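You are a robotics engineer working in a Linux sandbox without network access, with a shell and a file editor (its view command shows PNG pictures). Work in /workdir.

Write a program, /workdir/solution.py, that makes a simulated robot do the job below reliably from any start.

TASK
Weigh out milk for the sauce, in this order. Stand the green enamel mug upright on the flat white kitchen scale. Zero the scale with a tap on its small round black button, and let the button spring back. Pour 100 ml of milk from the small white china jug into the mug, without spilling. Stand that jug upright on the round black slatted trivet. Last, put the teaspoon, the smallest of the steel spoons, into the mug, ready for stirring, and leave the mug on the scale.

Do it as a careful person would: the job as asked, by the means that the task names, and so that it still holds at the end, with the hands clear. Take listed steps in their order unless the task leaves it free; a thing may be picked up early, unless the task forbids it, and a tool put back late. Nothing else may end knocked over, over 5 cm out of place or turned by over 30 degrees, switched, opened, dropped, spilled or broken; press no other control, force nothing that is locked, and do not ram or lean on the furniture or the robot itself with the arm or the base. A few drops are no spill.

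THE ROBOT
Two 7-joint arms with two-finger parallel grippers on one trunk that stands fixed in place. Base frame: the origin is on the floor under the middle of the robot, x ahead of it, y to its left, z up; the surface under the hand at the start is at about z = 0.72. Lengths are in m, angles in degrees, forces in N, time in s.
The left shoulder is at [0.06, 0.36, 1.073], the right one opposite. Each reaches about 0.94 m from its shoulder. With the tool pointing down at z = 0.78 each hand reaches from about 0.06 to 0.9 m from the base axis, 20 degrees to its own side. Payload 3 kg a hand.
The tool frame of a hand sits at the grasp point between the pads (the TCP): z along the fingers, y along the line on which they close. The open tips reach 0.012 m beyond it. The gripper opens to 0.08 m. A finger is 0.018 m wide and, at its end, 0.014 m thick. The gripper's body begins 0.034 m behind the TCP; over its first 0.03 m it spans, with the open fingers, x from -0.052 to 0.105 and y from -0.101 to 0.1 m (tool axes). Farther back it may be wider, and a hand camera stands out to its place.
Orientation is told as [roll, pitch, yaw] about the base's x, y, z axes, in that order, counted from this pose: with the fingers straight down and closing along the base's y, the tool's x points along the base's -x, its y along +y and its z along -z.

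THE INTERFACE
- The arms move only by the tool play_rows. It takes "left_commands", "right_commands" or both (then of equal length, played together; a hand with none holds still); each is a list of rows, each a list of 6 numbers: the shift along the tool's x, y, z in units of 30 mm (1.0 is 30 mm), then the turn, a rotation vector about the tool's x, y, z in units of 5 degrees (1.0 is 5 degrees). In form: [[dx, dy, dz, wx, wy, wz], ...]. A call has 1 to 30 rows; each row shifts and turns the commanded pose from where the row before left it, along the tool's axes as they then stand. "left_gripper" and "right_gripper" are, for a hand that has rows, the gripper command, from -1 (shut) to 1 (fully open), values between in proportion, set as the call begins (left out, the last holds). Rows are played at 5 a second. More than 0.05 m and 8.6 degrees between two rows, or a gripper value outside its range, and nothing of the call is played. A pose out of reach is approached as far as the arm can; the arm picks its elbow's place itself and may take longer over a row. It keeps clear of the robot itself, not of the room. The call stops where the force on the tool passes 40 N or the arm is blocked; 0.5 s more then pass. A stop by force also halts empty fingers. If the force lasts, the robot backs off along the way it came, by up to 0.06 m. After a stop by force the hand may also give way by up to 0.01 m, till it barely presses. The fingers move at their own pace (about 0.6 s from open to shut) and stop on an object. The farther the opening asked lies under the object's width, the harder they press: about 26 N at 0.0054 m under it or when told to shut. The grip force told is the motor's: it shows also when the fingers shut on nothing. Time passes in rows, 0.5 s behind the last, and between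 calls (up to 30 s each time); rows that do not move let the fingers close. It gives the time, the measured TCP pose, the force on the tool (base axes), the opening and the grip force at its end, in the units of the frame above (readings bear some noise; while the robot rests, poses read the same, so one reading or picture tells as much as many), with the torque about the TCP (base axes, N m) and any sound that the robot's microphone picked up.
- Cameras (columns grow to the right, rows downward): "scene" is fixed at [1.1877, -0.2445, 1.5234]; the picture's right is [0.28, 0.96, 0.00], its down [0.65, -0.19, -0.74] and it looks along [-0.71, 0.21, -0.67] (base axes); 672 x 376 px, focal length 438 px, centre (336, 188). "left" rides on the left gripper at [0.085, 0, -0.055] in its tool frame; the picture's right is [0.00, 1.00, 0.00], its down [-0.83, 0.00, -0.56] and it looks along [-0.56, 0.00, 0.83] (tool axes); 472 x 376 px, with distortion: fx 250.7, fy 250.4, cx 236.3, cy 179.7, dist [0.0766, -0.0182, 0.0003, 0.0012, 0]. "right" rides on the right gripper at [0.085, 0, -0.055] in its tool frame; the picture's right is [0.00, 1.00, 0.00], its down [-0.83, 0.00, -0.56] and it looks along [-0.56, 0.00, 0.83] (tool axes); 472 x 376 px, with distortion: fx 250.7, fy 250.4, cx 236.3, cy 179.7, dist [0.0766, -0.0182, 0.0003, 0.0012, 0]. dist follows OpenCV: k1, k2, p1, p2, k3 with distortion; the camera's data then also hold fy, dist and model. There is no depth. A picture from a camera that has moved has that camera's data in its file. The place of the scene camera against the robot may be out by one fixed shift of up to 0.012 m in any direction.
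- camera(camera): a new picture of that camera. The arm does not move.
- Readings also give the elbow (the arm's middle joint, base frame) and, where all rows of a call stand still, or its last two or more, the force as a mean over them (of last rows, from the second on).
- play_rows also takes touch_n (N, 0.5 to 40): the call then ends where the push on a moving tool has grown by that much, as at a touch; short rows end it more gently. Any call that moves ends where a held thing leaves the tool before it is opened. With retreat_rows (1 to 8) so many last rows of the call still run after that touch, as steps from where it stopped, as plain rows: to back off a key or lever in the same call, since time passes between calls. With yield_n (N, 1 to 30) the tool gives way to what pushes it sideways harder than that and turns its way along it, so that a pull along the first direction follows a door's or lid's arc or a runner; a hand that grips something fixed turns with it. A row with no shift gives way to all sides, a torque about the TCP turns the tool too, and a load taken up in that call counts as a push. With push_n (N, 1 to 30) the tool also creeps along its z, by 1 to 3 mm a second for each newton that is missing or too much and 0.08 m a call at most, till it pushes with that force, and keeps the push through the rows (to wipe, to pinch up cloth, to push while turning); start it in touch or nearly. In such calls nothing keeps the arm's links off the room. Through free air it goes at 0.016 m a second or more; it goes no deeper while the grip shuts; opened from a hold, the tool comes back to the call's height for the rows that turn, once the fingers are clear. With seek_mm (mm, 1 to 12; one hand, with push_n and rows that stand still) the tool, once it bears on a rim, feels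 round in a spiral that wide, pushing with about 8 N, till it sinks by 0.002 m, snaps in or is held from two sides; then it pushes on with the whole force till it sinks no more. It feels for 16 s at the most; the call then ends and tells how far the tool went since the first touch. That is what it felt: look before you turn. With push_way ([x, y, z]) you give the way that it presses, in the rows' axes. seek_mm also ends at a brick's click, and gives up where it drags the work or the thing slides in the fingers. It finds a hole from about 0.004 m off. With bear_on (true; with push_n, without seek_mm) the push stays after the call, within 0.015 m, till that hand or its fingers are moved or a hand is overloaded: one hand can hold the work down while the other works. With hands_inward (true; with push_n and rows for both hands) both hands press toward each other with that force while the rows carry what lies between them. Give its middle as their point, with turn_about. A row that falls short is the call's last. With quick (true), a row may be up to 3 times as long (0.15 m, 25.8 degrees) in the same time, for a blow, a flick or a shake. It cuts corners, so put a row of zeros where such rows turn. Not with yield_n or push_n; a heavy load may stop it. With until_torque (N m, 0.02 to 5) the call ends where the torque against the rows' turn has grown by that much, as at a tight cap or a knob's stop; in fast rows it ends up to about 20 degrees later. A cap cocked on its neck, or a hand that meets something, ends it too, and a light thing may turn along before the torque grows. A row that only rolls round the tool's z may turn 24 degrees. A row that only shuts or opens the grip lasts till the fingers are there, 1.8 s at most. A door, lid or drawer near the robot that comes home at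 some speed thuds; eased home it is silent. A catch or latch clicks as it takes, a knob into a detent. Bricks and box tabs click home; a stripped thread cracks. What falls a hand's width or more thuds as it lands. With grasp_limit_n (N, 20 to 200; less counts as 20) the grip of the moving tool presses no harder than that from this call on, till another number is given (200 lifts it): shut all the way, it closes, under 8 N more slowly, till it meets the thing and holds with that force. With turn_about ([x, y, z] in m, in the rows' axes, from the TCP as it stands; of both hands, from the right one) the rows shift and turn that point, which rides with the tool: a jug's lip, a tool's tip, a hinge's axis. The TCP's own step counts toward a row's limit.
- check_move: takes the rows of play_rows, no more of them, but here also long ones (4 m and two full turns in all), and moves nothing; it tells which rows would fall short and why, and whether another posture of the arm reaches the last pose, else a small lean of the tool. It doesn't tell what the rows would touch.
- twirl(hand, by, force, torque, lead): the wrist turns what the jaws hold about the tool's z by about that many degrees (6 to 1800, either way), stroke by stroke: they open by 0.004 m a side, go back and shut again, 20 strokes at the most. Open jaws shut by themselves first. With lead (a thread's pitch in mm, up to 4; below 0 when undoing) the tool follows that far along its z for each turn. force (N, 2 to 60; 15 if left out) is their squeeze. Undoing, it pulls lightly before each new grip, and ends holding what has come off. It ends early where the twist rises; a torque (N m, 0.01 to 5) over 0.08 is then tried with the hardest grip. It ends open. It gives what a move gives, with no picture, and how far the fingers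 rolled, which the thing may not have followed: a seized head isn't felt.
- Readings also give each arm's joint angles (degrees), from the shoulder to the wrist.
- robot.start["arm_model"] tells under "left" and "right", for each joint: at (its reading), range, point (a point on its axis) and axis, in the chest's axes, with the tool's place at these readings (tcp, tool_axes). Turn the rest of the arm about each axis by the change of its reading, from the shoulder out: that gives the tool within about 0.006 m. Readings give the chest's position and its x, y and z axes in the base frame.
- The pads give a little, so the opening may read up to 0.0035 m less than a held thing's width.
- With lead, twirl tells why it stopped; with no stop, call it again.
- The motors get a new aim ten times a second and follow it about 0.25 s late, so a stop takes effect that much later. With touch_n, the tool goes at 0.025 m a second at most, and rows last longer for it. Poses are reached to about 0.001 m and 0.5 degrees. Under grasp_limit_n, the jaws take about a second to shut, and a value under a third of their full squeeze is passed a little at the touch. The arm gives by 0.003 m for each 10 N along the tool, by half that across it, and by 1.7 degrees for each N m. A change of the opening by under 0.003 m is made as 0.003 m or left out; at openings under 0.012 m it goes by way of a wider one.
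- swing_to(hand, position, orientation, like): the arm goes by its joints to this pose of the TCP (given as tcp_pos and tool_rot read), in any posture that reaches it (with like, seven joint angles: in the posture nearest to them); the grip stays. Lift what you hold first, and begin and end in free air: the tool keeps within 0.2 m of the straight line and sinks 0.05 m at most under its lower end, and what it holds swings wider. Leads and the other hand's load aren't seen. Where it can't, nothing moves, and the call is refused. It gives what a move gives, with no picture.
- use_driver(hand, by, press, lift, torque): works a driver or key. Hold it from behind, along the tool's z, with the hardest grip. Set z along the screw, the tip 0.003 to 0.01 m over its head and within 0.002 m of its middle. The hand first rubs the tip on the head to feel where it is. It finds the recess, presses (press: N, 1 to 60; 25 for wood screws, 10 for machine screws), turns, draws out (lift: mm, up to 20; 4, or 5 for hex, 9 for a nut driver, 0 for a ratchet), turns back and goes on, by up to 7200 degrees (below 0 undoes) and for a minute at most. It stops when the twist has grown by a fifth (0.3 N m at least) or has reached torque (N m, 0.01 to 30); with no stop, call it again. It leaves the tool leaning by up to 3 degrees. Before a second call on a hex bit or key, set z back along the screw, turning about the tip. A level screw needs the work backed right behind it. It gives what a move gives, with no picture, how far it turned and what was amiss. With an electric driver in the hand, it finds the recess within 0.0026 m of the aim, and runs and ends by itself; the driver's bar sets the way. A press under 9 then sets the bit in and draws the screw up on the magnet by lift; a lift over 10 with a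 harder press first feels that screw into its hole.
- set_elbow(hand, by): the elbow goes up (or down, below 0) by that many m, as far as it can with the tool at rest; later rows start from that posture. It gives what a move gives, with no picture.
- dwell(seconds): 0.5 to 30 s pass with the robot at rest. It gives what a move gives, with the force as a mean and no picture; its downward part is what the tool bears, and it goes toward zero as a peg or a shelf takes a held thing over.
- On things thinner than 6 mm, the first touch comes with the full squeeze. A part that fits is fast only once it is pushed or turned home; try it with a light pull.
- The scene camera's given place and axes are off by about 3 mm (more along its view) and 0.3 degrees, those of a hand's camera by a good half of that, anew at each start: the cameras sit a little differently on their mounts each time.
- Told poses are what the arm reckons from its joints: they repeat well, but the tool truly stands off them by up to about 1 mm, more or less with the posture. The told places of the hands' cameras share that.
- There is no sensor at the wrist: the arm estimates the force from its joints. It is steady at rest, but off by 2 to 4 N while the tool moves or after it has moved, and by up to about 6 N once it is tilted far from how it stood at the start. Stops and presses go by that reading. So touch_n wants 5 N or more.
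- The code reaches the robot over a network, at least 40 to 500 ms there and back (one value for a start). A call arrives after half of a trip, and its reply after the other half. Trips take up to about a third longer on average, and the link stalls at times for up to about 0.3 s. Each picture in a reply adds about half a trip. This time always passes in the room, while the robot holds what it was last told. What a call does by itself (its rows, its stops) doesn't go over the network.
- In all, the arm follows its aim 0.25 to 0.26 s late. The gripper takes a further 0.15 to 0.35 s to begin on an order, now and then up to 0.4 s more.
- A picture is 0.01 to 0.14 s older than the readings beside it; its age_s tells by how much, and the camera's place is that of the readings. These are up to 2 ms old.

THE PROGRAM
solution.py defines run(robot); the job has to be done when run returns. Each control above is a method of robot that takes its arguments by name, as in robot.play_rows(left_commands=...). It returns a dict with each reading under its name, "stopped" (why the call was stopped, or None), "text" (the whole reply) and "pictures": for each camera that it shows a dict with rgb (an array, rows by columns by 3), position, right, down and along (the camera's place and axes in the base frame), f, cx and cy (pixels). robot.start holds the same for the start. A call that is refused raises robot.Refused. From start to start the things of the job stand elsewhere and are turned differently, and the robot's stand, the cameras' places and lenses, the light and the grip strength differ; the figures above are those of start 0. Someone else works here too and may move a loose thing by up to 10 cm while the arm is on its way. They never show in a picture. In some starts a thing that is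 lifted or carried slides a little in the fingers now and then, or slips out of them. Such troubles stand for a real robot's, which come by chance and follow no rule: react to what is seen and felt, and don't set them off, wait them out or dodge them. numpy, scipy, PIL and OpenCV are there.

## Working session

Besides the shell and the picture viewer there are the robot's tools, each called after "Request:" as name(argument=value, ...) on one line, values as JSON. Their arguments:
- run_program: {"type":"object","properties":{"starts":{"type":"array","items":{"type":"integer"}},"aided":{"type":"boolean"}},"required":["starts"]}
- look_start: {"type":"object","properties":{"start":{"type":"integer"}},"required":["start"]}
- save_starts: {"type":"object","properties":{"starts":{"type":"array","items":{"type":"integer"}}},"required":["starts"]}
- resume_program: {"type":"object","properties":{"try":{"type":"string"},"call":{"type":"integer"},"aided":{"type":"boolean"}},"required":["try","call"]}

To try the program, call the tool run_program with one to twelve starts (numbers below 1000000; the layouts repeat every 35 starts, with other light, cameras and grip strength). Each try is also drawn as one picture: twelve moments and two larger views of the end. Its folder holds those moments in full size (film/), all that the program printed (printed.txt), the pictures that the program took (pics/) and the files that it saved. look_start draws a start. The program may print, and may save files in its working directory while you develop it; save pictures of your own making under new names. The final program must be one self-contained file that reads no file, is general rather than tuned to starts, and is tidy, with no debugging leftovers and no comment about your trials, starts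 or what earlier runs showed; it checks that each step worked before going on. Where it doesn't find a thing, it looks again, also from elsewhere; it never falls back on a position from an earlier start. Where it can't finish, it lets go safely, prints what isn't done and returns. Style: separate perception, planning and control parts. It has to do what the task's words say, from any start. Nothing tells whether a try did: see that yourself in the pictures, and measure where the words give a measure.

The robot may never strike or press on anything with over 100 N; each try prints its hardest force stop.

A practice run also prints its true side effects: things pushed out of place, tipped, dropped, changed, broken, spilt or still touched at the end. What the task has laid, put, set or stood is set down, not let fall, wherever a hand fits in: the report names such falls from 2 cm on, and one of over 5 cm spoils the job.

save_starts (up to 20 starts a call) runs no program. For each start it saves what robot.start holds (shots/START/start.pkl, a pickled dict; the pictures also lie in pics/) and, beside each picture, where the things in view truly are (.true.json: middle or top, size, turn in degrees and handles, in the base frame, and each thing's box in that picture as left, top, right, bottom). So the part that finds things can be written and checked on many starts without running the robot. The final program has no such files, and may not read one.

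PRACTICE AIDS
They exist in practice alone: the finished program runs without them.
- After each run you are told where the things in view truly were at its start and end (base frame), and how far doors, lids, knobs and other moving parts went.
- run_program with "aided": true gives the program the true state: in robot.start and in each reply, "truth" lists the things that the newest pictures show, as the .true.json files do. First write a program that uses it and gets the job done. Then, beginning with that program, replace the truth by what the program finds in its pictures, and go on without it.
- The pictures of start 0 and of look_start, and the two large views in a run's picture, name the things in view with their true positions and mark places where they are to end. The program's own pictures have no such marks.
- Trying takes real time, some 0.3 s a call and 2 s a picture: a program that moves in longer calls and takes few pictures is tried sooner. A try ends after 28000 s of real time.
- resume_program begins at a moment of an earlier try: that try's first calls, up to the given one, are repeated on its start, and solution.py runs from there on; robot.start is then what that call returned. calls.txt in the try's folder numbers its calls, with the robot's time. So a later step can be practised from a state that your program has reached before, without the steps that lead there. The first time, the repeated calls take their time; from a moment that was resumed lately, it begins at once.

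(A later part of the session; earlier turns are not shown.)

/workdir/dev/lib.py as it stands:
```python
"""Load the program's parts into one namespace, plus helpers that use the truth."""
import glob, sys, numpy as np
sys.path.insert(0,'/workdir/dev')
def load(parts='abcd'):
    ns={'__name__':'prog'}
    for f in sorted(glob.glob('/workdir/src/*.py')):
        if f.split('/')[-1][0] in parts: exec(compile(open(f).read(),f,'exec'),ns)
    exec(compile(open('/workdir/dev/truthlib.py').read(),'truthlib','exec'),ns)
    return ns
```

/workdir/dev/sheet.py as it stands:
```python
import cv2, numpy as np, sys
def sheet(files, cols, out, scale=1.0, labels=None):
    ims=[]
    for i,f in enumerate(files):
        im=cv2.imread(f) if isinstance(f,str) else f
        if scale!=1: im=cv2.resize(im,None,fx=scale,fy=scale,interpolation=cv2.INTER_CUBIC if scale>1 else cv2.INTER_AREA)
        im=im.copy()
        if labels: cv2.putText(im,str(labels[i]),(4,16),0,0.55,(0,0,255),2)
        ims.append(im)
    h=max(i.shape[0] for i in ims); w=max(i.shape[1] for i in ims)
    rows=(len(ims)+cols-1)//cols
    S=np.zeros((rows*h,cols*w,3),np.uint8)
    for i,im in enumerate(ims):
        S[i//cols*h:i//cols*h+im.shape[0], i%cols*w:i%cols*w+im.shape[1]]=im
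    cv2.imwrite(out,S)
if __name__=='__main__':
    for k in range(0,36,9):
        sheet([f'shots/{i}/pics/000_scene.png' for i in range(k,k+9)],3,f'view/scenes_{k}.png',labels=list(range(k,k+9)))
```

View /workdir/view/a.png

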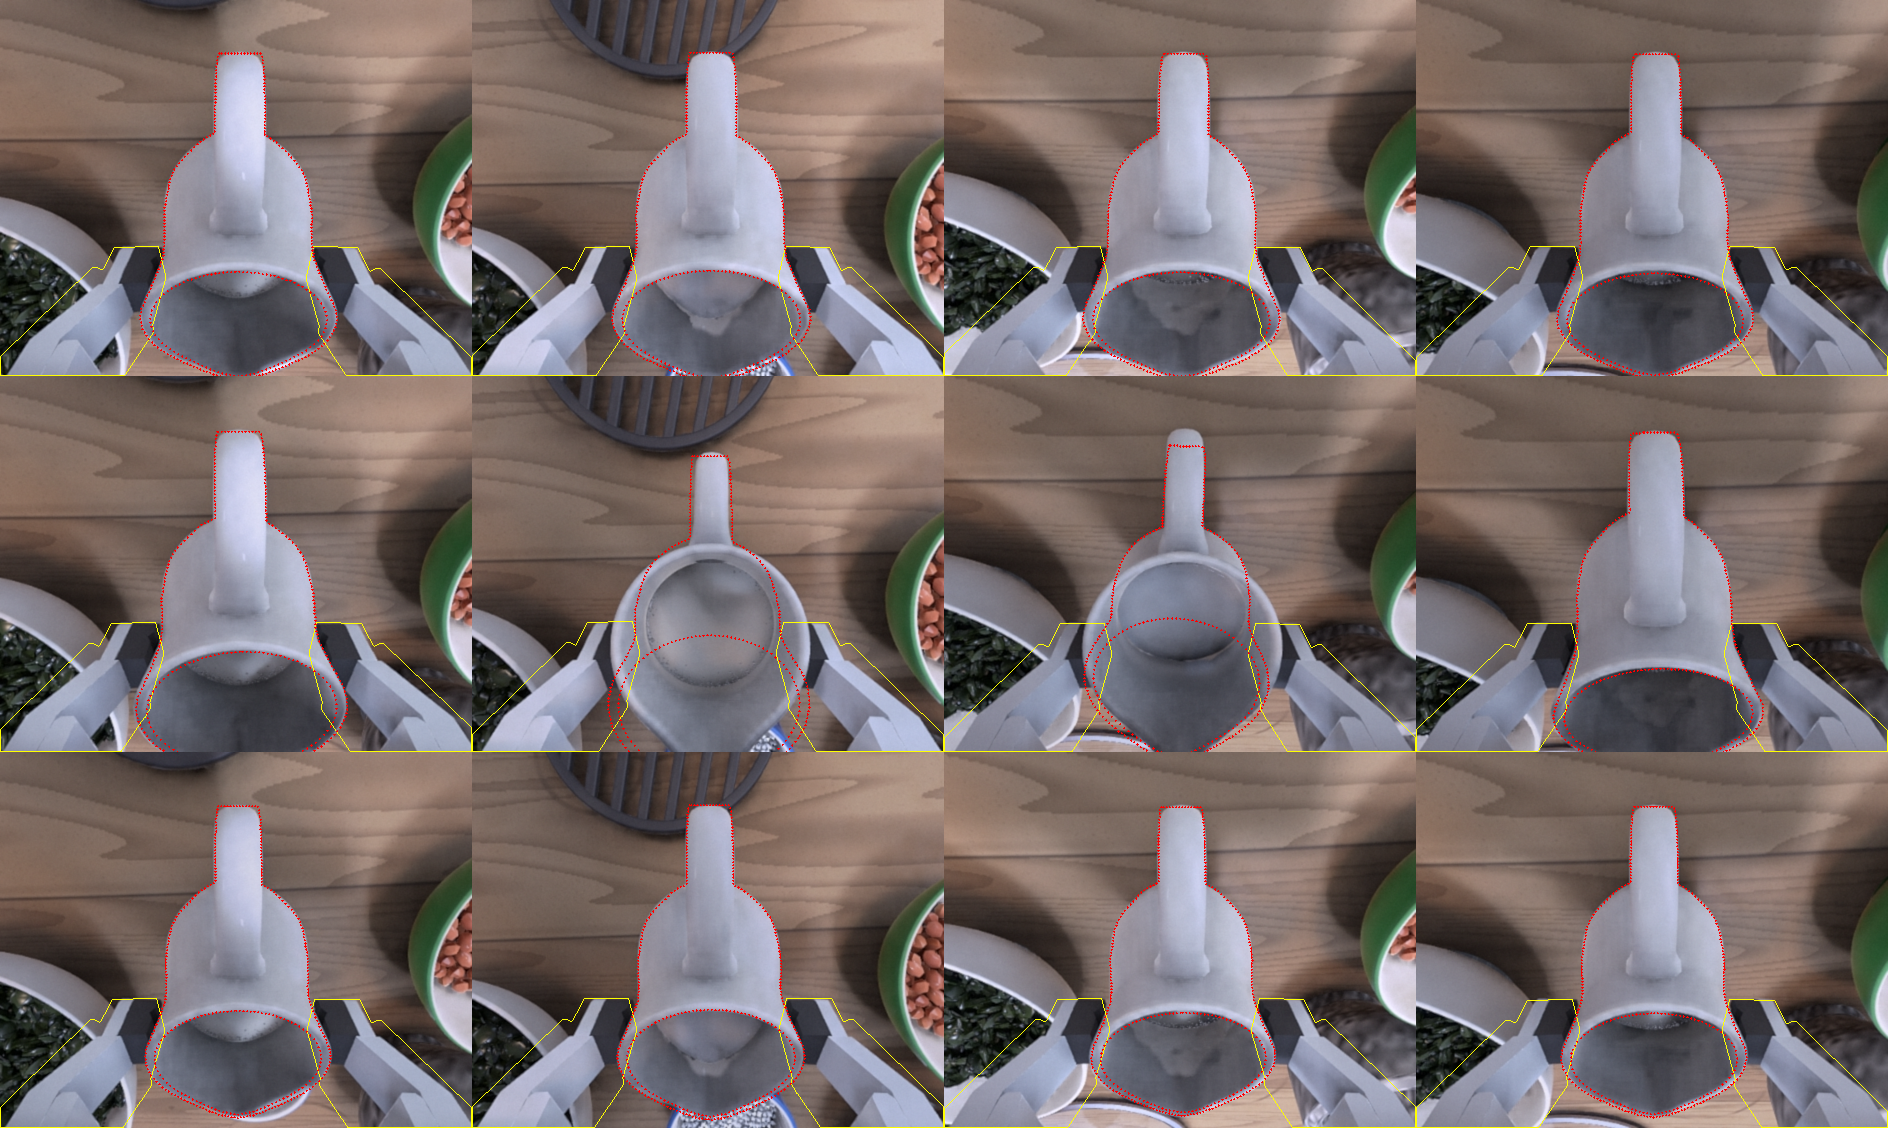

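```bash
cd /workdir && ls && wc -l src/*.py dev/*.py && cat dev/runlib.py && cat build.sh
```

```text
build.sh
dev
pics
runs
shots
solution.py
src
start0
view
   190 src/a_head.py
   261 src/b1_see.py
    78 src/b2_relief.py
    59 src/b3_display.py
    46 src/b4_scene.py
   426 src/c_plan.py
    96 src/d1_rig.py
   222 src/d2_work.py
   184 src/d3_job.py
     1 dev/am.py
    62 dev/base.py
    12 dev/data.py
    38 dev/e1.py
    44 dev/e2.py
    35 dev/e3.py
    29 dev/e4.py
    89 dev/kin.py
     9 dev/lib.py
    25 dev/pk.py
    25 dev/runlib.py
    16 dev/s1.py
    18 dev/sheet.py
    19 dev/t_col.py
    16 dev/t_disp.py
    19 dev/t_hand.py
    19 dev/t_ocr.py
    11 dev/t_ov.py
    40 dev/t_plan.py
    20 dev/t_rel.py
    18 dev/t_search.py
    22 dev/t_shape.py
    24 dev/t_shape2.py
    13 dev/t_show.py
    25 dev/t_sp.py
    17 dev/tr.py
    89 dev/truthlib.py
   113 dev/wrap.py
  2430 total
import pickle, sys, cv2, glob
from lib import load
ns=load('abc'); globals().update(ns)
from sheet import sheet
np.set_printoptions(precision=4,suppress=True,linewidth=220)
def metas(run): return {m['n']:m for m in pickle.load(open(f'/workdir/runs/{run}/meta.pkl','rb'))}
def rview(run,m):
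    rgb=cv2.imread(f"/workdir/runs/{run}/pics/{m['n']:03d}_{m['side']}.png")[...,::-1]
    return View(dict(m['pic'],rgb=rgb),m['pose'],m['width'])
def label(im,t):
    im=np.ascontiguousarray(im); cv2.putText(im,str(t),(4,16),0,0.55,(0,0,255),2); return im
def warp(view,scale,res=0.0003):
    u,v=np.meshgrid(np.arange(-0.036,0.036,res),np.arange(-0.016,0.016,res))
    return view.sample(view.rgb,to_world(scale,SCALE_DISPLAY+np.dstack([-v,-u,0*u])))[...,::-1].astype(np.uint8)
if __name__=='__main__':
    ims=[]
    for a in sys.argv[2:]:
        run,nums=a.split(':'); M=metas(run)
        for n in nums.split(','):
            kinds=n.lstrip('0123456789'); n=int(n[:len(n)-len(kinds)]); m=M[n]; v=rview(run,m); th=[]
            if 'h' in kinds and m['load']: th.append((m['load'][1],compose(m['pose'],invert(m['load'][3]))))
            for c,k in zip('mjsct',('mug','jug','spoon','scale','trivet')):
                if c in kinds: th.append((k,m['things'][k]))
            ims.append(label(drawn(v,th,1) if kinds else v.rgb[...,::-1].astype(np.uint8),f'{run[-7:]} {n}'))
    sheet(ims,int(sys.argv[1]),'/workdir/view/a.png')
#!/bin/bash
# build.sh dev | final
cd /workdir
if [ "$1" = dev ]; then cat src/*.py dev/truthlib.py dev/wrap.py > solution.py; else cat src/*.py > solution.py; fi
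python -c "import ast;ast.parse(open('solution.py').read())" && wc -l solution.py
```

```bash
cd /workdir && cat src/a_head.py src/b1_see.py
```

```text
"""Weigh out milk: mug onto the scale, tare, pour 100 ml, jug onto the trivet, teaspoon into the mug.

A pose is [x, y, z, roll, pitch, yaw] in the base frame, in metres and degrees. A thing's frame
sits in the middle of its foot with z up; x points to the mug's handle, the jug's spout, the
spoon's bowl and away from the scale's display. The hand's frame sits at the TCP with z toward
the wrist and the camera on its -x side.
"""
from collections import namedtuple
from contextlib import suppress
from itertools import product

import cv2
import numpy as np
from scipy import ndimage
from scipy.interpolate import CubicSpline
from scipy.spatial import cKDTree
from scipy.spatial.transform import Rotation

# ======================================================================================
# Dimensions and geometry
# ======================================================================================

SIDES = ("left", "right")
TABLE = 0.72
MILK_GRAMS = 103  # 100 ml at 1.03 g/ml

MUG_WALL, MUG_RIM, MUG_HEIGHT, MUG_FLOOR = 0.040, 0.043, 0.080, 0.003
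MUG_HANDLE = [(0.040, 0.066), (0.052, 0.070), (0.064, 0.067), (0.072, 0.057), (0.073, 0.047),
              (0.067, 0.035), (0.054, 0.026), (0.040, 0.023)]
JUG_PROFILE = [(0.028, 0.0), (0.0335, 0.016), (0.0375, 0.035), (0.0355, 0.052), (0.031, 0.070),
               (0.0295, 0.080), (0.030, 0.090), (0.031, 0.100)]
JUG_HANDLE = [(-0.030, 0.083), (-0.044, 0.087), (-0.058, 0.083), (-0.068, 0.074), (-0.071, 0.063),
              (-0.066, 0.048), (-0.053, 0.034), (-0.037, 0.029)]
JUG_LIP = np.array([0.040, 0.0, 0.100])
# Along the spoon: x, half width, height.
SPOON_PROFILE = np.array([
    (-0.070, 0.0030, 0.001), (-0.066, 0.0045, 0.001), (-0.045, 0.0040, 0.003), (-0.010, 0.0028, 0.009),
    (0.015, 0.0022, 0.013), (0.023, 0.0030, 0.012), (0.028, 0.0085, 0.012), (0.036, 0.0128, 0.012),
    (0.046, 0.0143, 0.012), (0.056, 0.0128, 0.012), (0.064, 0.0090, 0.012), (0.070, 0.0020, 0.012)])
SCALE_HALF, SCALE_CORNER, SCALE_HEIGHT = (0.110, 0.085), 0.018, 0.018
SCALE_PAN = np.array([0.018, 0.0, SCALE_HEIGHT])
SCALE_BUTTON = np.array([-0.086, -0.055, SCALE_HEIGHT + 0.003])
SCALE_DISPLAY = np.array([-0.086, 0.0, SCALE_HEIGHT])
DISPLAY_HALF = (0.012, 0.030)
TRIVET_RADIUS, TRIVET_HEIGHT = 0.090, 0.018

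TOOL_AXES = np.diag([-1.0, 1.0, -1.0])  # the robot's tool axes in the hand's frame
CAMERA_PLACE = np.array([-0.085, 0.0, 0.055])
CAMERA_SLANT = 34.2
FINGER_REACH = 0.012
FULL_OPENING = 0.08
UP = np.array([0.0, 0.0, 1.0])


class Setback(Exception):
    """Something is not as expected; the step is to be taken up again."""


class Unfinished(Exception):
    """A step cannot be completed."""


def make_pose(position, roll=0.0, pitch=0.0, yaw=0.0):
    return np.array([*position, roll, pitch, yaw], float)


def axes(pose):
    """Rotation matrices of one pose or of an array of poses."""
    angles = np.radians(np.asarray(pose)[..., 3:])
    (cr, cp, cy), (sr, sp, sy) = np.moveaxis(np.cos(angles), -1, 0), np.moveaxis(np.sin(angles), -1, 0)
    cells = [cy * cp, cy * sp * sr - sy * cr, cy * sp * cr + sy * sr,
             sy * cp, sy * sp * sr + cy * cr, sy * sp * cr - cy * sr,
             -sp, cp * sr, cp * cr]
    return np.stack(cells, -1).reshape(angles.shape[:-1] + (3, 3))


def pose_from(position, matrix):
    angles = [np.arctan2(matrix[2, 1], matrix[2, 2]), -np.arcsin(np.clip(matrix[2, 0], -1, 1)),
              np.arctan2(matrix[1, 0], matrix[0, 0])]
    return np.r_[position, np.degrees(angles)]


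def to_world(pose, points):
    return np.asarray(points) @ axes(pose).T + pose[:3]


def compose(outer, inner):
    return pose_from(to_world(outer, inner[:3]), axes(outer) @ axes(inner))


def invert(pose):
    back = axes(pose).T
    return pose_from(-back @ pose[:3], back)


def raised(pose, by):
    return pose + [0, 0, by, 0, 0, 0]


def at_height(pose, z):
    return raised(pose, z - pose[2])


def wrap(angle):
    return (angle + 180.0) % 360.0 - 180.0


def heading(angle):
    angle = np.radians(angle)
    return np.stack([np.cos(angle), np.sin(angle), np.zeros_like(angle)], -1)


def bearing(vector):
    return np.degrees(np.arctan2(vector[1], vector[0]))


def flat_distance(a, b):
    return np.hypot(a[0] - b[0], a[1] - b[1])


def angle_between(a, b):
    """Angle between the orientations of two poses."""
    return np.degrees(np.arccos(np.clip((np.trace(axes(a).T @ axes(b)) - 1) / 2, -1, 1)))


def near(a, b, distance, angle):
    return np.linalg.norm(a[:3] - b[:3]) <= distance and angle_between(a, b) <= angle


def tilt_of(pose):
    return np.degrees(np.arccos(np.clip(axes(pose)[2, 2], -1, 1)))


def unwrapped(poses):
    """The poses as an array in which each angle follows the one before it the short way."""
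    path = np.array(poses, float)
    path[1:, 3:] = path[0, 3:] + np.cumsum(wrap(np.diff(path[:, 3:], axis=0)), axis=0)
    return path


def ring(radius, z, count=36):
    return radius * heading(np.arange(count) * 360.0 / count) + z * UP


def box_points(xs, ys, zs, spacing=0.008):
    """Points that cover the sides and the underside of a box."""
    ticks = [np.linspace(a, b, int(np.ceil(abs(b - a) / spacing)) + 1) for a, b in (xs, ys, zs)]
    points = np.array(list(product(*ticks)))
    return points[np.isin(points[:, 0], xs) | np.isin(points[:, 1], ys) | (points[:, 2] == zs[0])]


def finger_points(opening):
    inner = opening / 2
    one = np.vstack([box_points((-0.009, 0.009), (inner, inner + 0.014), (-FINGER_REACH, 0.012)),
                     box_points((-0.011, 0.011), (inner + 0.002, inner + 0.026), (0.016, 0.035))])
    return np.vstack([one, one * [1, -1, 1]])


def jug_ring(radius, z, count=36):
    """A level section of the jug's outside, drawn out to the spout near the top."""
    angles = wrap(np.arange(count) * 360.0 / count)
    spout = (JUG_LIP[0] - JUG_PROFILE[-1][0]) * np.clip((z - 0.078) / 0.022, 0, 1)
    return (radius + spout * np.exp(-(np.abs(angles) / 24.0) ** 1.6))[:, None] * heading(angles) + z * UP


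def handle_points(curve, half_width):
    return np.array([(x, y, z) for x, z in curve for y in (-half_width, half_width)])


HAND_BODY = np.vstack([box_points((-0.031, 0.031), (-0.103, 0.103), (0.035, 0.105), 0.012),
                       box_points((0.031, 0.052), (-0.021, 0.021), (0.043, 0.081)),
                       box_points((-0.106, -0.068), (-0.016, 0.016), (0.036, 0.082), 0.012),
                       box_points((-0.068, -0.031), (-0.006, 0.006), (0.062, 0.095), 0.012),
                       ring(0.05, 0.14, 12), ring(0.055, 0.2, 12)])
# The solid parts of each thing that is carried, as points in its own frame.
SOLIDS = {
    "mug": np.vstack([ring(MUG_WALL, 0), ring(MUG_RIM, MUG_HEIGHT), handle_points(MUG_HANDLE, 0.008)]),
    "jug": np.vstack([jug_ring(np.interp(z, *np.array(JUG_PROFILE).T[::-1]), z, 24)
                      for z in np.linspace(0, 0.1, 15)] + [handle_points(JUG_HANDLE, 0.008)]),
    "spoon": np.vstack([SPOON_PROFILE * [1, side, 1] for side in (-1, 1)] + [[0.046, 0, 0]]),
}

# Discs (x, radius, height) that cover each thing, seen from above.
FOOTPRINTS = {
    "mug": [(0, MUG_RIM, MUG_HEIGHT), (0.050, 0.012, 0.074), (0.066, 0.012, 0.07)],
    "jug": [(0, 0.039, 0.1), (-0.046, 0.012, 0.092), (-0.064, 0.012, 0.087)],
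    "spoon": [(x, 0.008, 0.012) for x in np.arange(-0.065, 0.03, 0.01)] + [(0.048, 0.02, 0.014)],
    "scale": [(x, SCALE_HALF[1] + 0.005, SCALE_HEIGHT) for x in (-0.035, 0, 0.035)],
    "trivet": [(0, TRIVET_RADIUS, TRIVET_HEIGHT)],
}


# ======================================================================================
# Perception
# ======================================================================================

class View:
    """A picture from a hand's camera, with the geometry to look up points of the room in it."""

    def __init__(self, picture, hand, opening):
        self.origin = np.array(picture["position"], float)
        self.axes = np.array([picture[name] for name in ("right", "down", "along")], float)
        self.focal = np.array([picture["f"], picture.get("fy", picture["f"])], float)
        self.centre = np.array([picture["cx"], picture["cy"]], float) - 0.5
        self.lens = [float(k) for k in picture.get("dist", np.zeros(5))]
        self.rgb = np.asarray(picture["rgb"], np.float32)
        red, green, blue = np.moveaxis(np.log(cv2.GaussianBlur(self.rgb, (0, 0), 0.6) + 6), 2, 0)
        shown = np.ones(red.shape, np.float32)
        for side, piece in product((1, -1), FINGER_PIECES):
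            corners = self.project(to_world(hand, (piece + [0, opening / 2, 0]) * [1, side, 1]))
            cv2.fillConvexPoly(shown, cv2.convexHull(corners.round().astype(np.int32)), 0)
        # Coolness, greenness and lightness; their differences do not depend on the light's colour.
        self.tones = np.dstack([blue - red, green - (red + blue) / 2, (red + green + blue) / 3,
                                cv2.erode(shown, np.ones((5, 5)))])
        self.wood = self._find_wood()

    def _find_wood(self):
        """Mask of the bare table top, which is the warmest of the tones that cover much of it."""
        tones = self.sample(self.tones, Relief.places[60:150:2, 40:260:2] + TABLE * UP).reshape(-1, 4)
        tones = tones if tones[:, 3].sum() > 600 else self.tones[::4, ::4].reshape(-1, 4)
        tones = tones[tones[:, 3] > 0.999]
        typical = np.median(tones[np.abs(tones[:, 0] - np.percentile(tones[:, 0], 30)) < 0.07], axis=0)
        cool, green, light, _ = np.moveaxis(cv2.GaussianBlur(self.tones, (0, 0), 0.7) - typical, 2, 0)
        return ((cool > -0.24) & (cool < 0.14) & (np.abs(green) < 0.07) & (light > -0.9)).astype(np.float32)

    def project(self, points):
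        local = ((points - self.origin) @ self.axes.T).astype(np.float32)
        x, y = np.moveaxis(np.clip(local[..., :2] / np.maximum(local[..., 2:], 1e-3), -1.3, 1.3), -1, 0)
        k1, k2, p1, p2, k3 = self.lens
        rr = x * x + y * y
        gain = 1 + rr * (k1 + rr * (k2 + rr * k3)) + 2 * (p1 * y + p2 * x)
        return (np.stack([x * gain + p2 * rr, y * gain + p1 * rr], -1) * self.focal + self.centre).astype(np.float32)

    def sample(self, image, points):
        """The image's values at a two-dimensional array of points; zero outside the picture."""
        return cv2.remap(image, self.project(points), None, cv2.INTER_LINEAR)

    def silhouette(self, things):
        """Mask of the pixels that the things cover, with a margin."""
        mask = np.zeros(self.wood.shape, np.uint8)
        for kind, pose in things.items():
            for outline in OUTLINES[kind]:
                for piece in self.project(to_world(pose, outline.pieces)):
                    cv2.fillConvexPoly(mask, cv2.convexHull(piece.round().astype(np.int32)), 1)
        return cv2.dilate(mask, np.ones((9, 9))) > 0

    def hide(self, things):
        """Leave what these things cover out of all further look-ups."""
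        self.tones[self.silhouette(things), 3] = 0

    def verdicts(self, things):
        """For each pixel: -1 for bare table, 1 for clutter, 0 for the fingers and the known things."""
        other = ndimage.binary_opening(self.wood < 0.5, np.ones((2, 2)))
        other |= ndimage.binary_fill_holes(ndimage.binary_closing(other, iterations=2))
        return (np.where(other, ~self.silhouette(things), -1) * (self.tones[..., 3] > 0.5)).astype(np.float32)

    def pixel_size(self, point):
        return np.linalg.norm(point[:3] - self.origin) / self.focal[0]

    def outline(self, pieces, spacing):
        """Points on the outline of a union of convex pieces, and the outward directions there."""
        local = (pieces - self.origin) @ self.axes.T
        depth = np.maximum(local[..., 2], 0.01)
        flat = np.clip(local[..., :2] / depth[..., None], -3, 3)
        low, high = np.clip([flat.min((0, 1)), flat.max((0, 1))], -1.1, 1.1)
        zoom = 400 / max((high - low).max(), 0.01)
        canvas = np.zeros((408, 408), np.uint8)
        for piece in ((flat - low) * zoom + 4) * 16:
            cv2.fillConvexPoly(canvas, cv2.convexHull(piece.astype(np.int32)), 1, shift=4)
        step = max(2, int(spacing / depth.mean() * zoom))
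        found = [np.zeros((0, 4))]
        for chain in cv2.findContours(canvas, cv2.RETR_LIST, cv2.CHAIN_APPROX_NONE)[0]:
            chain = chain[:, 0]
            along = (np.roll(chain, -4, 0) - np.roll(chain, 4, 0))[::step]
            if len(chain) > 30:
                found.append(np.c_[(chain[::step] - 4) / zoom + low, -along[:, 1], along[:, 0]])
        found = np.vstack(found)
        nearest = cKDTree(flat.reshape(-1, 2)).query(found[:, :2])[1]
        points = np.c_[found[:, :2], np.ones(len(found))] * depth.reshape(-1, 1)[nearest]
        outward = found[:, 2:] / np.maximum(np.linalg.norm(found[:, 2:], axis=1, keepdims=True), 1e-6)
        return points @ self.axes + self.origin, outward @ self.axes[:2]


def joined(sections):
    """Convex pieces that link each section of a shape to the next."""
    return np.array([np.vstack(pair) for pair in zip(sections, sections[1:])])


def strap(curve, half_width, half_thickness):
    """Pieces of a handle that follows a curve in the x-z plane."""
    curve = np.array(curve)
    knots = np.arange(len(curve))
    path = CubicSpline(knots, curve)(np.linspace(0, knots[-1], 2 * len(curve)))
    blob = np.array([(x, y, z) for x, z in half_thickness * ring(1, 0, 12)[:, :2] for y in (-half_width, half_width, 0)])
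    return joined([blob + [x, 0, z] for x, z in path])


def slab(half, corner, low, high):
    arcs = ring(1, 0, 36) @ axes(make_pose((0, 0, 0), yaw=5)).T
    rim = corner * arcs + np.sign(arcs) * [half[0] - corner, half[1] - corner, 0]
    rim = np.vstack([np.linspace(a, b, 6, endpoint=False) for a, b in zip(rim, np.roll(rim, -1, 0))])
    return joined([rim + low * UP, rim + high * UP])


def hoop(radius, z, thickness):
    section = thickness * ring(1, 0, 12)[:, [0, 2, 1]] + [radius, 0, z]
    return joined([to_world(make_pose((0, 0, 0), yaw=yaw), section) for yaw in range(0, 361, 10)])


FINGER_PIECES = [np.array(list(product((-0.009, 0.009), (0, 0.015), (-0.011, 0.012)))),
                 np.array([(x, y, z) for x in (-0.012, 0.012)
                           for y, z in ((0, 0.008), (0.017, 0), (0.031, 0.035), (0.033, 0.07), (0.003, 0.07))])]

# How tones rise from outside an outline to inside it: weights of coolness, greenness, lightness.
PALE, DARK, GREEN, ENAMEL, STEEL, SHADED, GLASS = np.array(
    [(4, 0, 1.5), (1, 0, -4), (1, 7, -0.8), (3, -10, 1.5), (6, 0, 0), (0, 0, -6), (5, 10, -4)], float)

# An outline is that of some convex pieces, with the tone step across it, how deep inside that tone
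# is probed, and its share of the score. A beacon has pairs of points in and around a thing that
# serve from any side, about the point at x, and place it to within the slack.
Outline = namedtuple("Outline", "pieces tone depth share")
Beacon = namedtuple("Beacon", "x inside outside tone slack")
OUTLINES = {
    "mug": [Outline(np.vstack([joined([ring(MUG_WALL - 0.003, 0), ring(MUG_WALL, 0.006), ring(MUG_WALL, 0.04),
                                       ring(MUG_WALL, MUG_HEIGHT - 0.004), ring(MUG_RIM + 0.001, MUG_HEIGHT - 0.001)]),
                               strap(MUG_HANDLE, 0.006, 0.0012)]), GREEN, 0.003, 0.45),
            Outline(hoop(MUG_RIM, MUG_HEIGHT - 0.0007, 0.0014), DARK, 0.0014, 0.25),
            Outline(ring(MUG_RIM - 0.0014, MUG_HEIGHT)[None], ENAMEL, 0.008, 0.3)],
    "jug": [Outline(np.vstack([joined([jug_ring(radius, z) for radius, z in JUG_PROFILE]),
                               strap(JUG_HANDLE, 0.006, 0.0045)]), PALE, 0.004, 0.85),
            Outline(jug_ring(JUG_PROFILE[-1][0] - 0.003, 0.1)[None], SHADED, 0.002, 0.15)],
    "spoon": [Outline(joined([ring(1, 0, 8)[:, [2, 0, 1]] * [0, half, 0.001] + [x, 0, z] for x, half, z in part]),
                      STEEL, 0.002, 0.5) for part in (SPOON_PROFILE[:6], SPOON_PROFILE[5:])],
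    "scale": [Outline(slab(SCALE_HALF, SCALE_CORNER, 0.004, SCALE_HEIGHT), PALE, 0.012, 0.76),
              Outline((SCALE_BUTTON + ring(0.009, -0.0005))[None], DARK, 0.002, 0.12),
              Outline(SCALE_DISPLAY + slab(DISPLAY_HALF, 0.001, 0, 0), GLASS, 0.002, 0.12)],
    "trivet": [Outline(joined([ring(TRIVET_RADIUS, z, 72) for z in (TRIVET_HEIGHT - 0.006, TRIVET_HEIGHT)]),
                       DARK, 0.006, 1.0)],
}
BEACONS = {
    "mug": Beacon(0, np.vstack([ring(0.037, 0.008, 12), ring(0.04, 0.04, 12), ring(0.034, MUG_HEIGHT, 12)]),
                  np.vstack([ring(0.062, z, 12) for z in (0.0, 0.04, 0.085)]), np.array([3.0, 6.0, -0.5]), 0.02),
    "jug": Beacon(0, np.vstack([ring(0.026, z, 10) for z in (0.02, 0.05, 0.09)]),
                  np.vstack([ring(0.056, z, 10) for z in (0.0, 0.05, 0.11)]), PALE, 0.018),
    "spoon": Beacon(0.046, np.vstack([ring(0.004, 0.01, 8), ring(0.009, 0.01, 16)]), ring(0.029, 0.005, 24),
                    STEEL, 0.01),
    "scale": Beacon(0, np.vstack([ring(0.035, 0.018, 8), ring(0.072, 0.018, 16)]), ring(0.135, 0.0, 24), PALE, 0.036),
    "trivet": Beacon(0, ring(0.084, 0.016, 24), ring(0.105, 0.0, 24), DARK, 0.015),
}
Sighting = namedtuple("Sighting", "score pose")


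def contrast(view, inside, outside, weights):
    """For each row of point pairs: summed agreement with the expected tone steps, and pairs seen."""
    inner, outer = view.sample(view.tones, inside), view.sample(view.tones, outside)
    seen = np.minimum(inner[..., 3], outer[..., 3]) > 0.999
    return (np.tanh((inner - outer)[..., :3] @ weights) * seen).sum(-1), seen.sum(-1)


def outline_scores(kind, views, pose, reach, frame=None, shifts=np.zeros((1, 6))):
    """How well the thing's outlines lie on edges, for each shift of its pose within the frame."""
    frame = pose if frame is None else frame
    turns = axes(frame) @ axes(shifts) @ axes(frame).T
    pivots = to_world(frame, shifts[:, :3])[:, None]
    score = np.zeros(len(shifts))
    for pieces, weights, depth, share in OUTLINES[kind]:
        agreement, seen, most = 0, 0, 1
        for view in views:
            points, outward = view.outline(to_world(pose, pieces), max(0.002, reach / 2, 2.5 * view.pixel_size(pose)))
            if len(points):
                width = max(reach, 1.2 * view.pixel_size(pose))
                pair = [(points + by * outward - frame[:3]) @ turns.transpose(0, 2, 1) + pivots
                        for by in (-min(width, depth), width)]
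                more, count = contrast(view, *pair, weights)
                agreement, seen, most = agreement + more, seen + count, max(most, len(points))
        score += share * agreement / np.maximum(seen, 0.65 * most)
    return score


def fit(kind, views, pose, frame=None, free=(0, 1, 5), span=(0.012, 12.0), rounds=4):
    """Slide and turn a pose, along the free coordinates of a frame, till its outlines fit best."""
    free = free[:2] if kind == "trivet" else free
    grid = np.array(list(product(np.linspace(-1, 1, 7), repeat=len(free))))
    shifts = np.zeros((len(grid), 6))
    shifts[:, free] = grid * np.repeat(span, 3)[list(free)]
    for stage in range(rounds):
        pivot = pose if frame is None else frame
        scaled = shifts / 2.2 ** stage
        scores = outline_scores(kind, views, pose, max(0.0012, span[0] / 2.5 / 2 ** stage), pivot, scaled)
        weights = np.exp((scores - scores.max()) / 0.01)
        pose = compose(compose(pivot, weights @ scaled / weights.sum()), compose(invert(pivot), pose))
    return Sighting(outline_scores(kind, views, pose, 0.002)[0], pose)


def beacons(kind, views, foot, centre, half, count):
    """The likeliest places for a thing within a box."""
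    beacon = BEACONS[kind]
    xs, ys = (c + np.arange(-h, h, 0.005 if kind == "spoon" else 0.008) for c, h in zip(centre, half))
    places = np.array(list(product(xs, ys, [foot])))
    agreement, seen = np.zeros((2, len(places)))
    for view, part in product(views, np.array_split(np.arange(len(places)), len(places) // 8000 + 1)):
        outside = places[part, None] + beacon.outside
        more, pairs = contrast(view, places[part, None] + beacon.inside, outside, beacon.tone)
        agreement[part] += more * (view.sample(view.wood, outside).mean(1) ** 2 if kind == "spoon" else 1)
        seen[part] += pairs
    scores = (agreement / (seen + 0.3 * len(beacon.inside))).reshape(len(xs), len(ys))
    peaks = np.flatnonzero((scores == ndimage.maximum_filter(scores, 7)) & (scores > 0.1))
    return places[peaks[np.argsort(-scores.flat[peaks])[:count]]]


def best_turns(kind, views, place, slack, count):
    """The best rough poses of a thing with its beacon near a place, each turned another way."""
    shifts = np.array([make_pose((x, y, 0)) for x, y in product(np.linspace(-slack, slack, 5), repeat=2)])
    poses = [make_pose(place - BEACONS[kind].x * heading(yaw), yaw=yaw)
             for yaw in np.arange(0.0, 360, {"trivet": 360, "spoon": 8}.get(kind, 12))]
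    table = np.array([outline_scores(kind, views, pose, slack / 2, pose, shifts) for pose in poses])
    scores = table.max(1)
    scores[scores < ndimage.maximum_filter1d(scores, 5, mode="wrap")] = -1
    return [compose(poses[i], shifts[table[i].argmax()]) for i in np.argsort(-scores)[:count]]


def vetted(kind, views, sighting):
    """Mark down a teaspoon without bare table beyond both its ends: it may be part of a larger spoon."""
    if kind != "spoon":
        return sighting
    beyond = to_world(sighting.pose, [[(end * x, 0, 0.005) for x in (0.078, 0.084, 0.09)] for end in (-1, 1)])
    covered = np.mean([view.sample(view.tones, beyond)[..., 3] * (1 - view.sample(view.wood, beyond)) for view in views], 0)
    return sighting._replace(score=sighting.score * (1 - 0.5 * covered.mean(1).max()))


def search(kind, views, foot=TABLE, centre=(0.58, 0.0), half=(0.42, 0.66), count=8):
    """The best fit of a thing that stands within a box, turned any way."""
    beacon, rough, sightings = BEACONS[kind], [], [Sighting(0, None)]
    for place in beacons(kind, views, foot, centre, half, count):
        showing = [view for view in views if view.sample(view.tones, place + ring(0.03, 0.02, 6)[None])[..., 3].any()]
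        pose = best_turns(kind, showing, place, beacon.slack, 1)[0]
        rough.append((vetted(kind, showing, fit(kind, showing, pose, span=(0.6 * beacon.slack, 9.0), rounds=3)), showing))
    for sighting, showing in sorted(rough, key=lambda pair: -pair[0].score)[:2]:
        for pose in best_turns(kind, showing, to_world(sighting.pose, [beacon.x, 0, 0]), 0.006, 2):
            sightings.append(vetted(kind, showing, fit(kind, showing, pose, span=(0.008, 9.0))))
    return max(sightings, key=lambda sighting: sighting.score)


def fit_hold(kind, view, hand, hold):
    """The hand's pose in the frame of the thing it holds, which may have slid or swung between the pads."""
    expected = compose(hand, invert(hold))
    best = Sighting(outline_scores(kind, [view], expected, 0.002)[0] + 0.06, expected)
    for swing in (0, -16, 16):
        start = compose(compose(hand, make_pose((0, 0, 0), pitch=swing)), invert(hold))
        best = max(best, fit(kind, [view], start, hand, (0, 2, 4), (0.009, 12.0), 5), key=lambda s: s.score)
    return Sighting(best.score, compose(invert(best.pose), hand))
```

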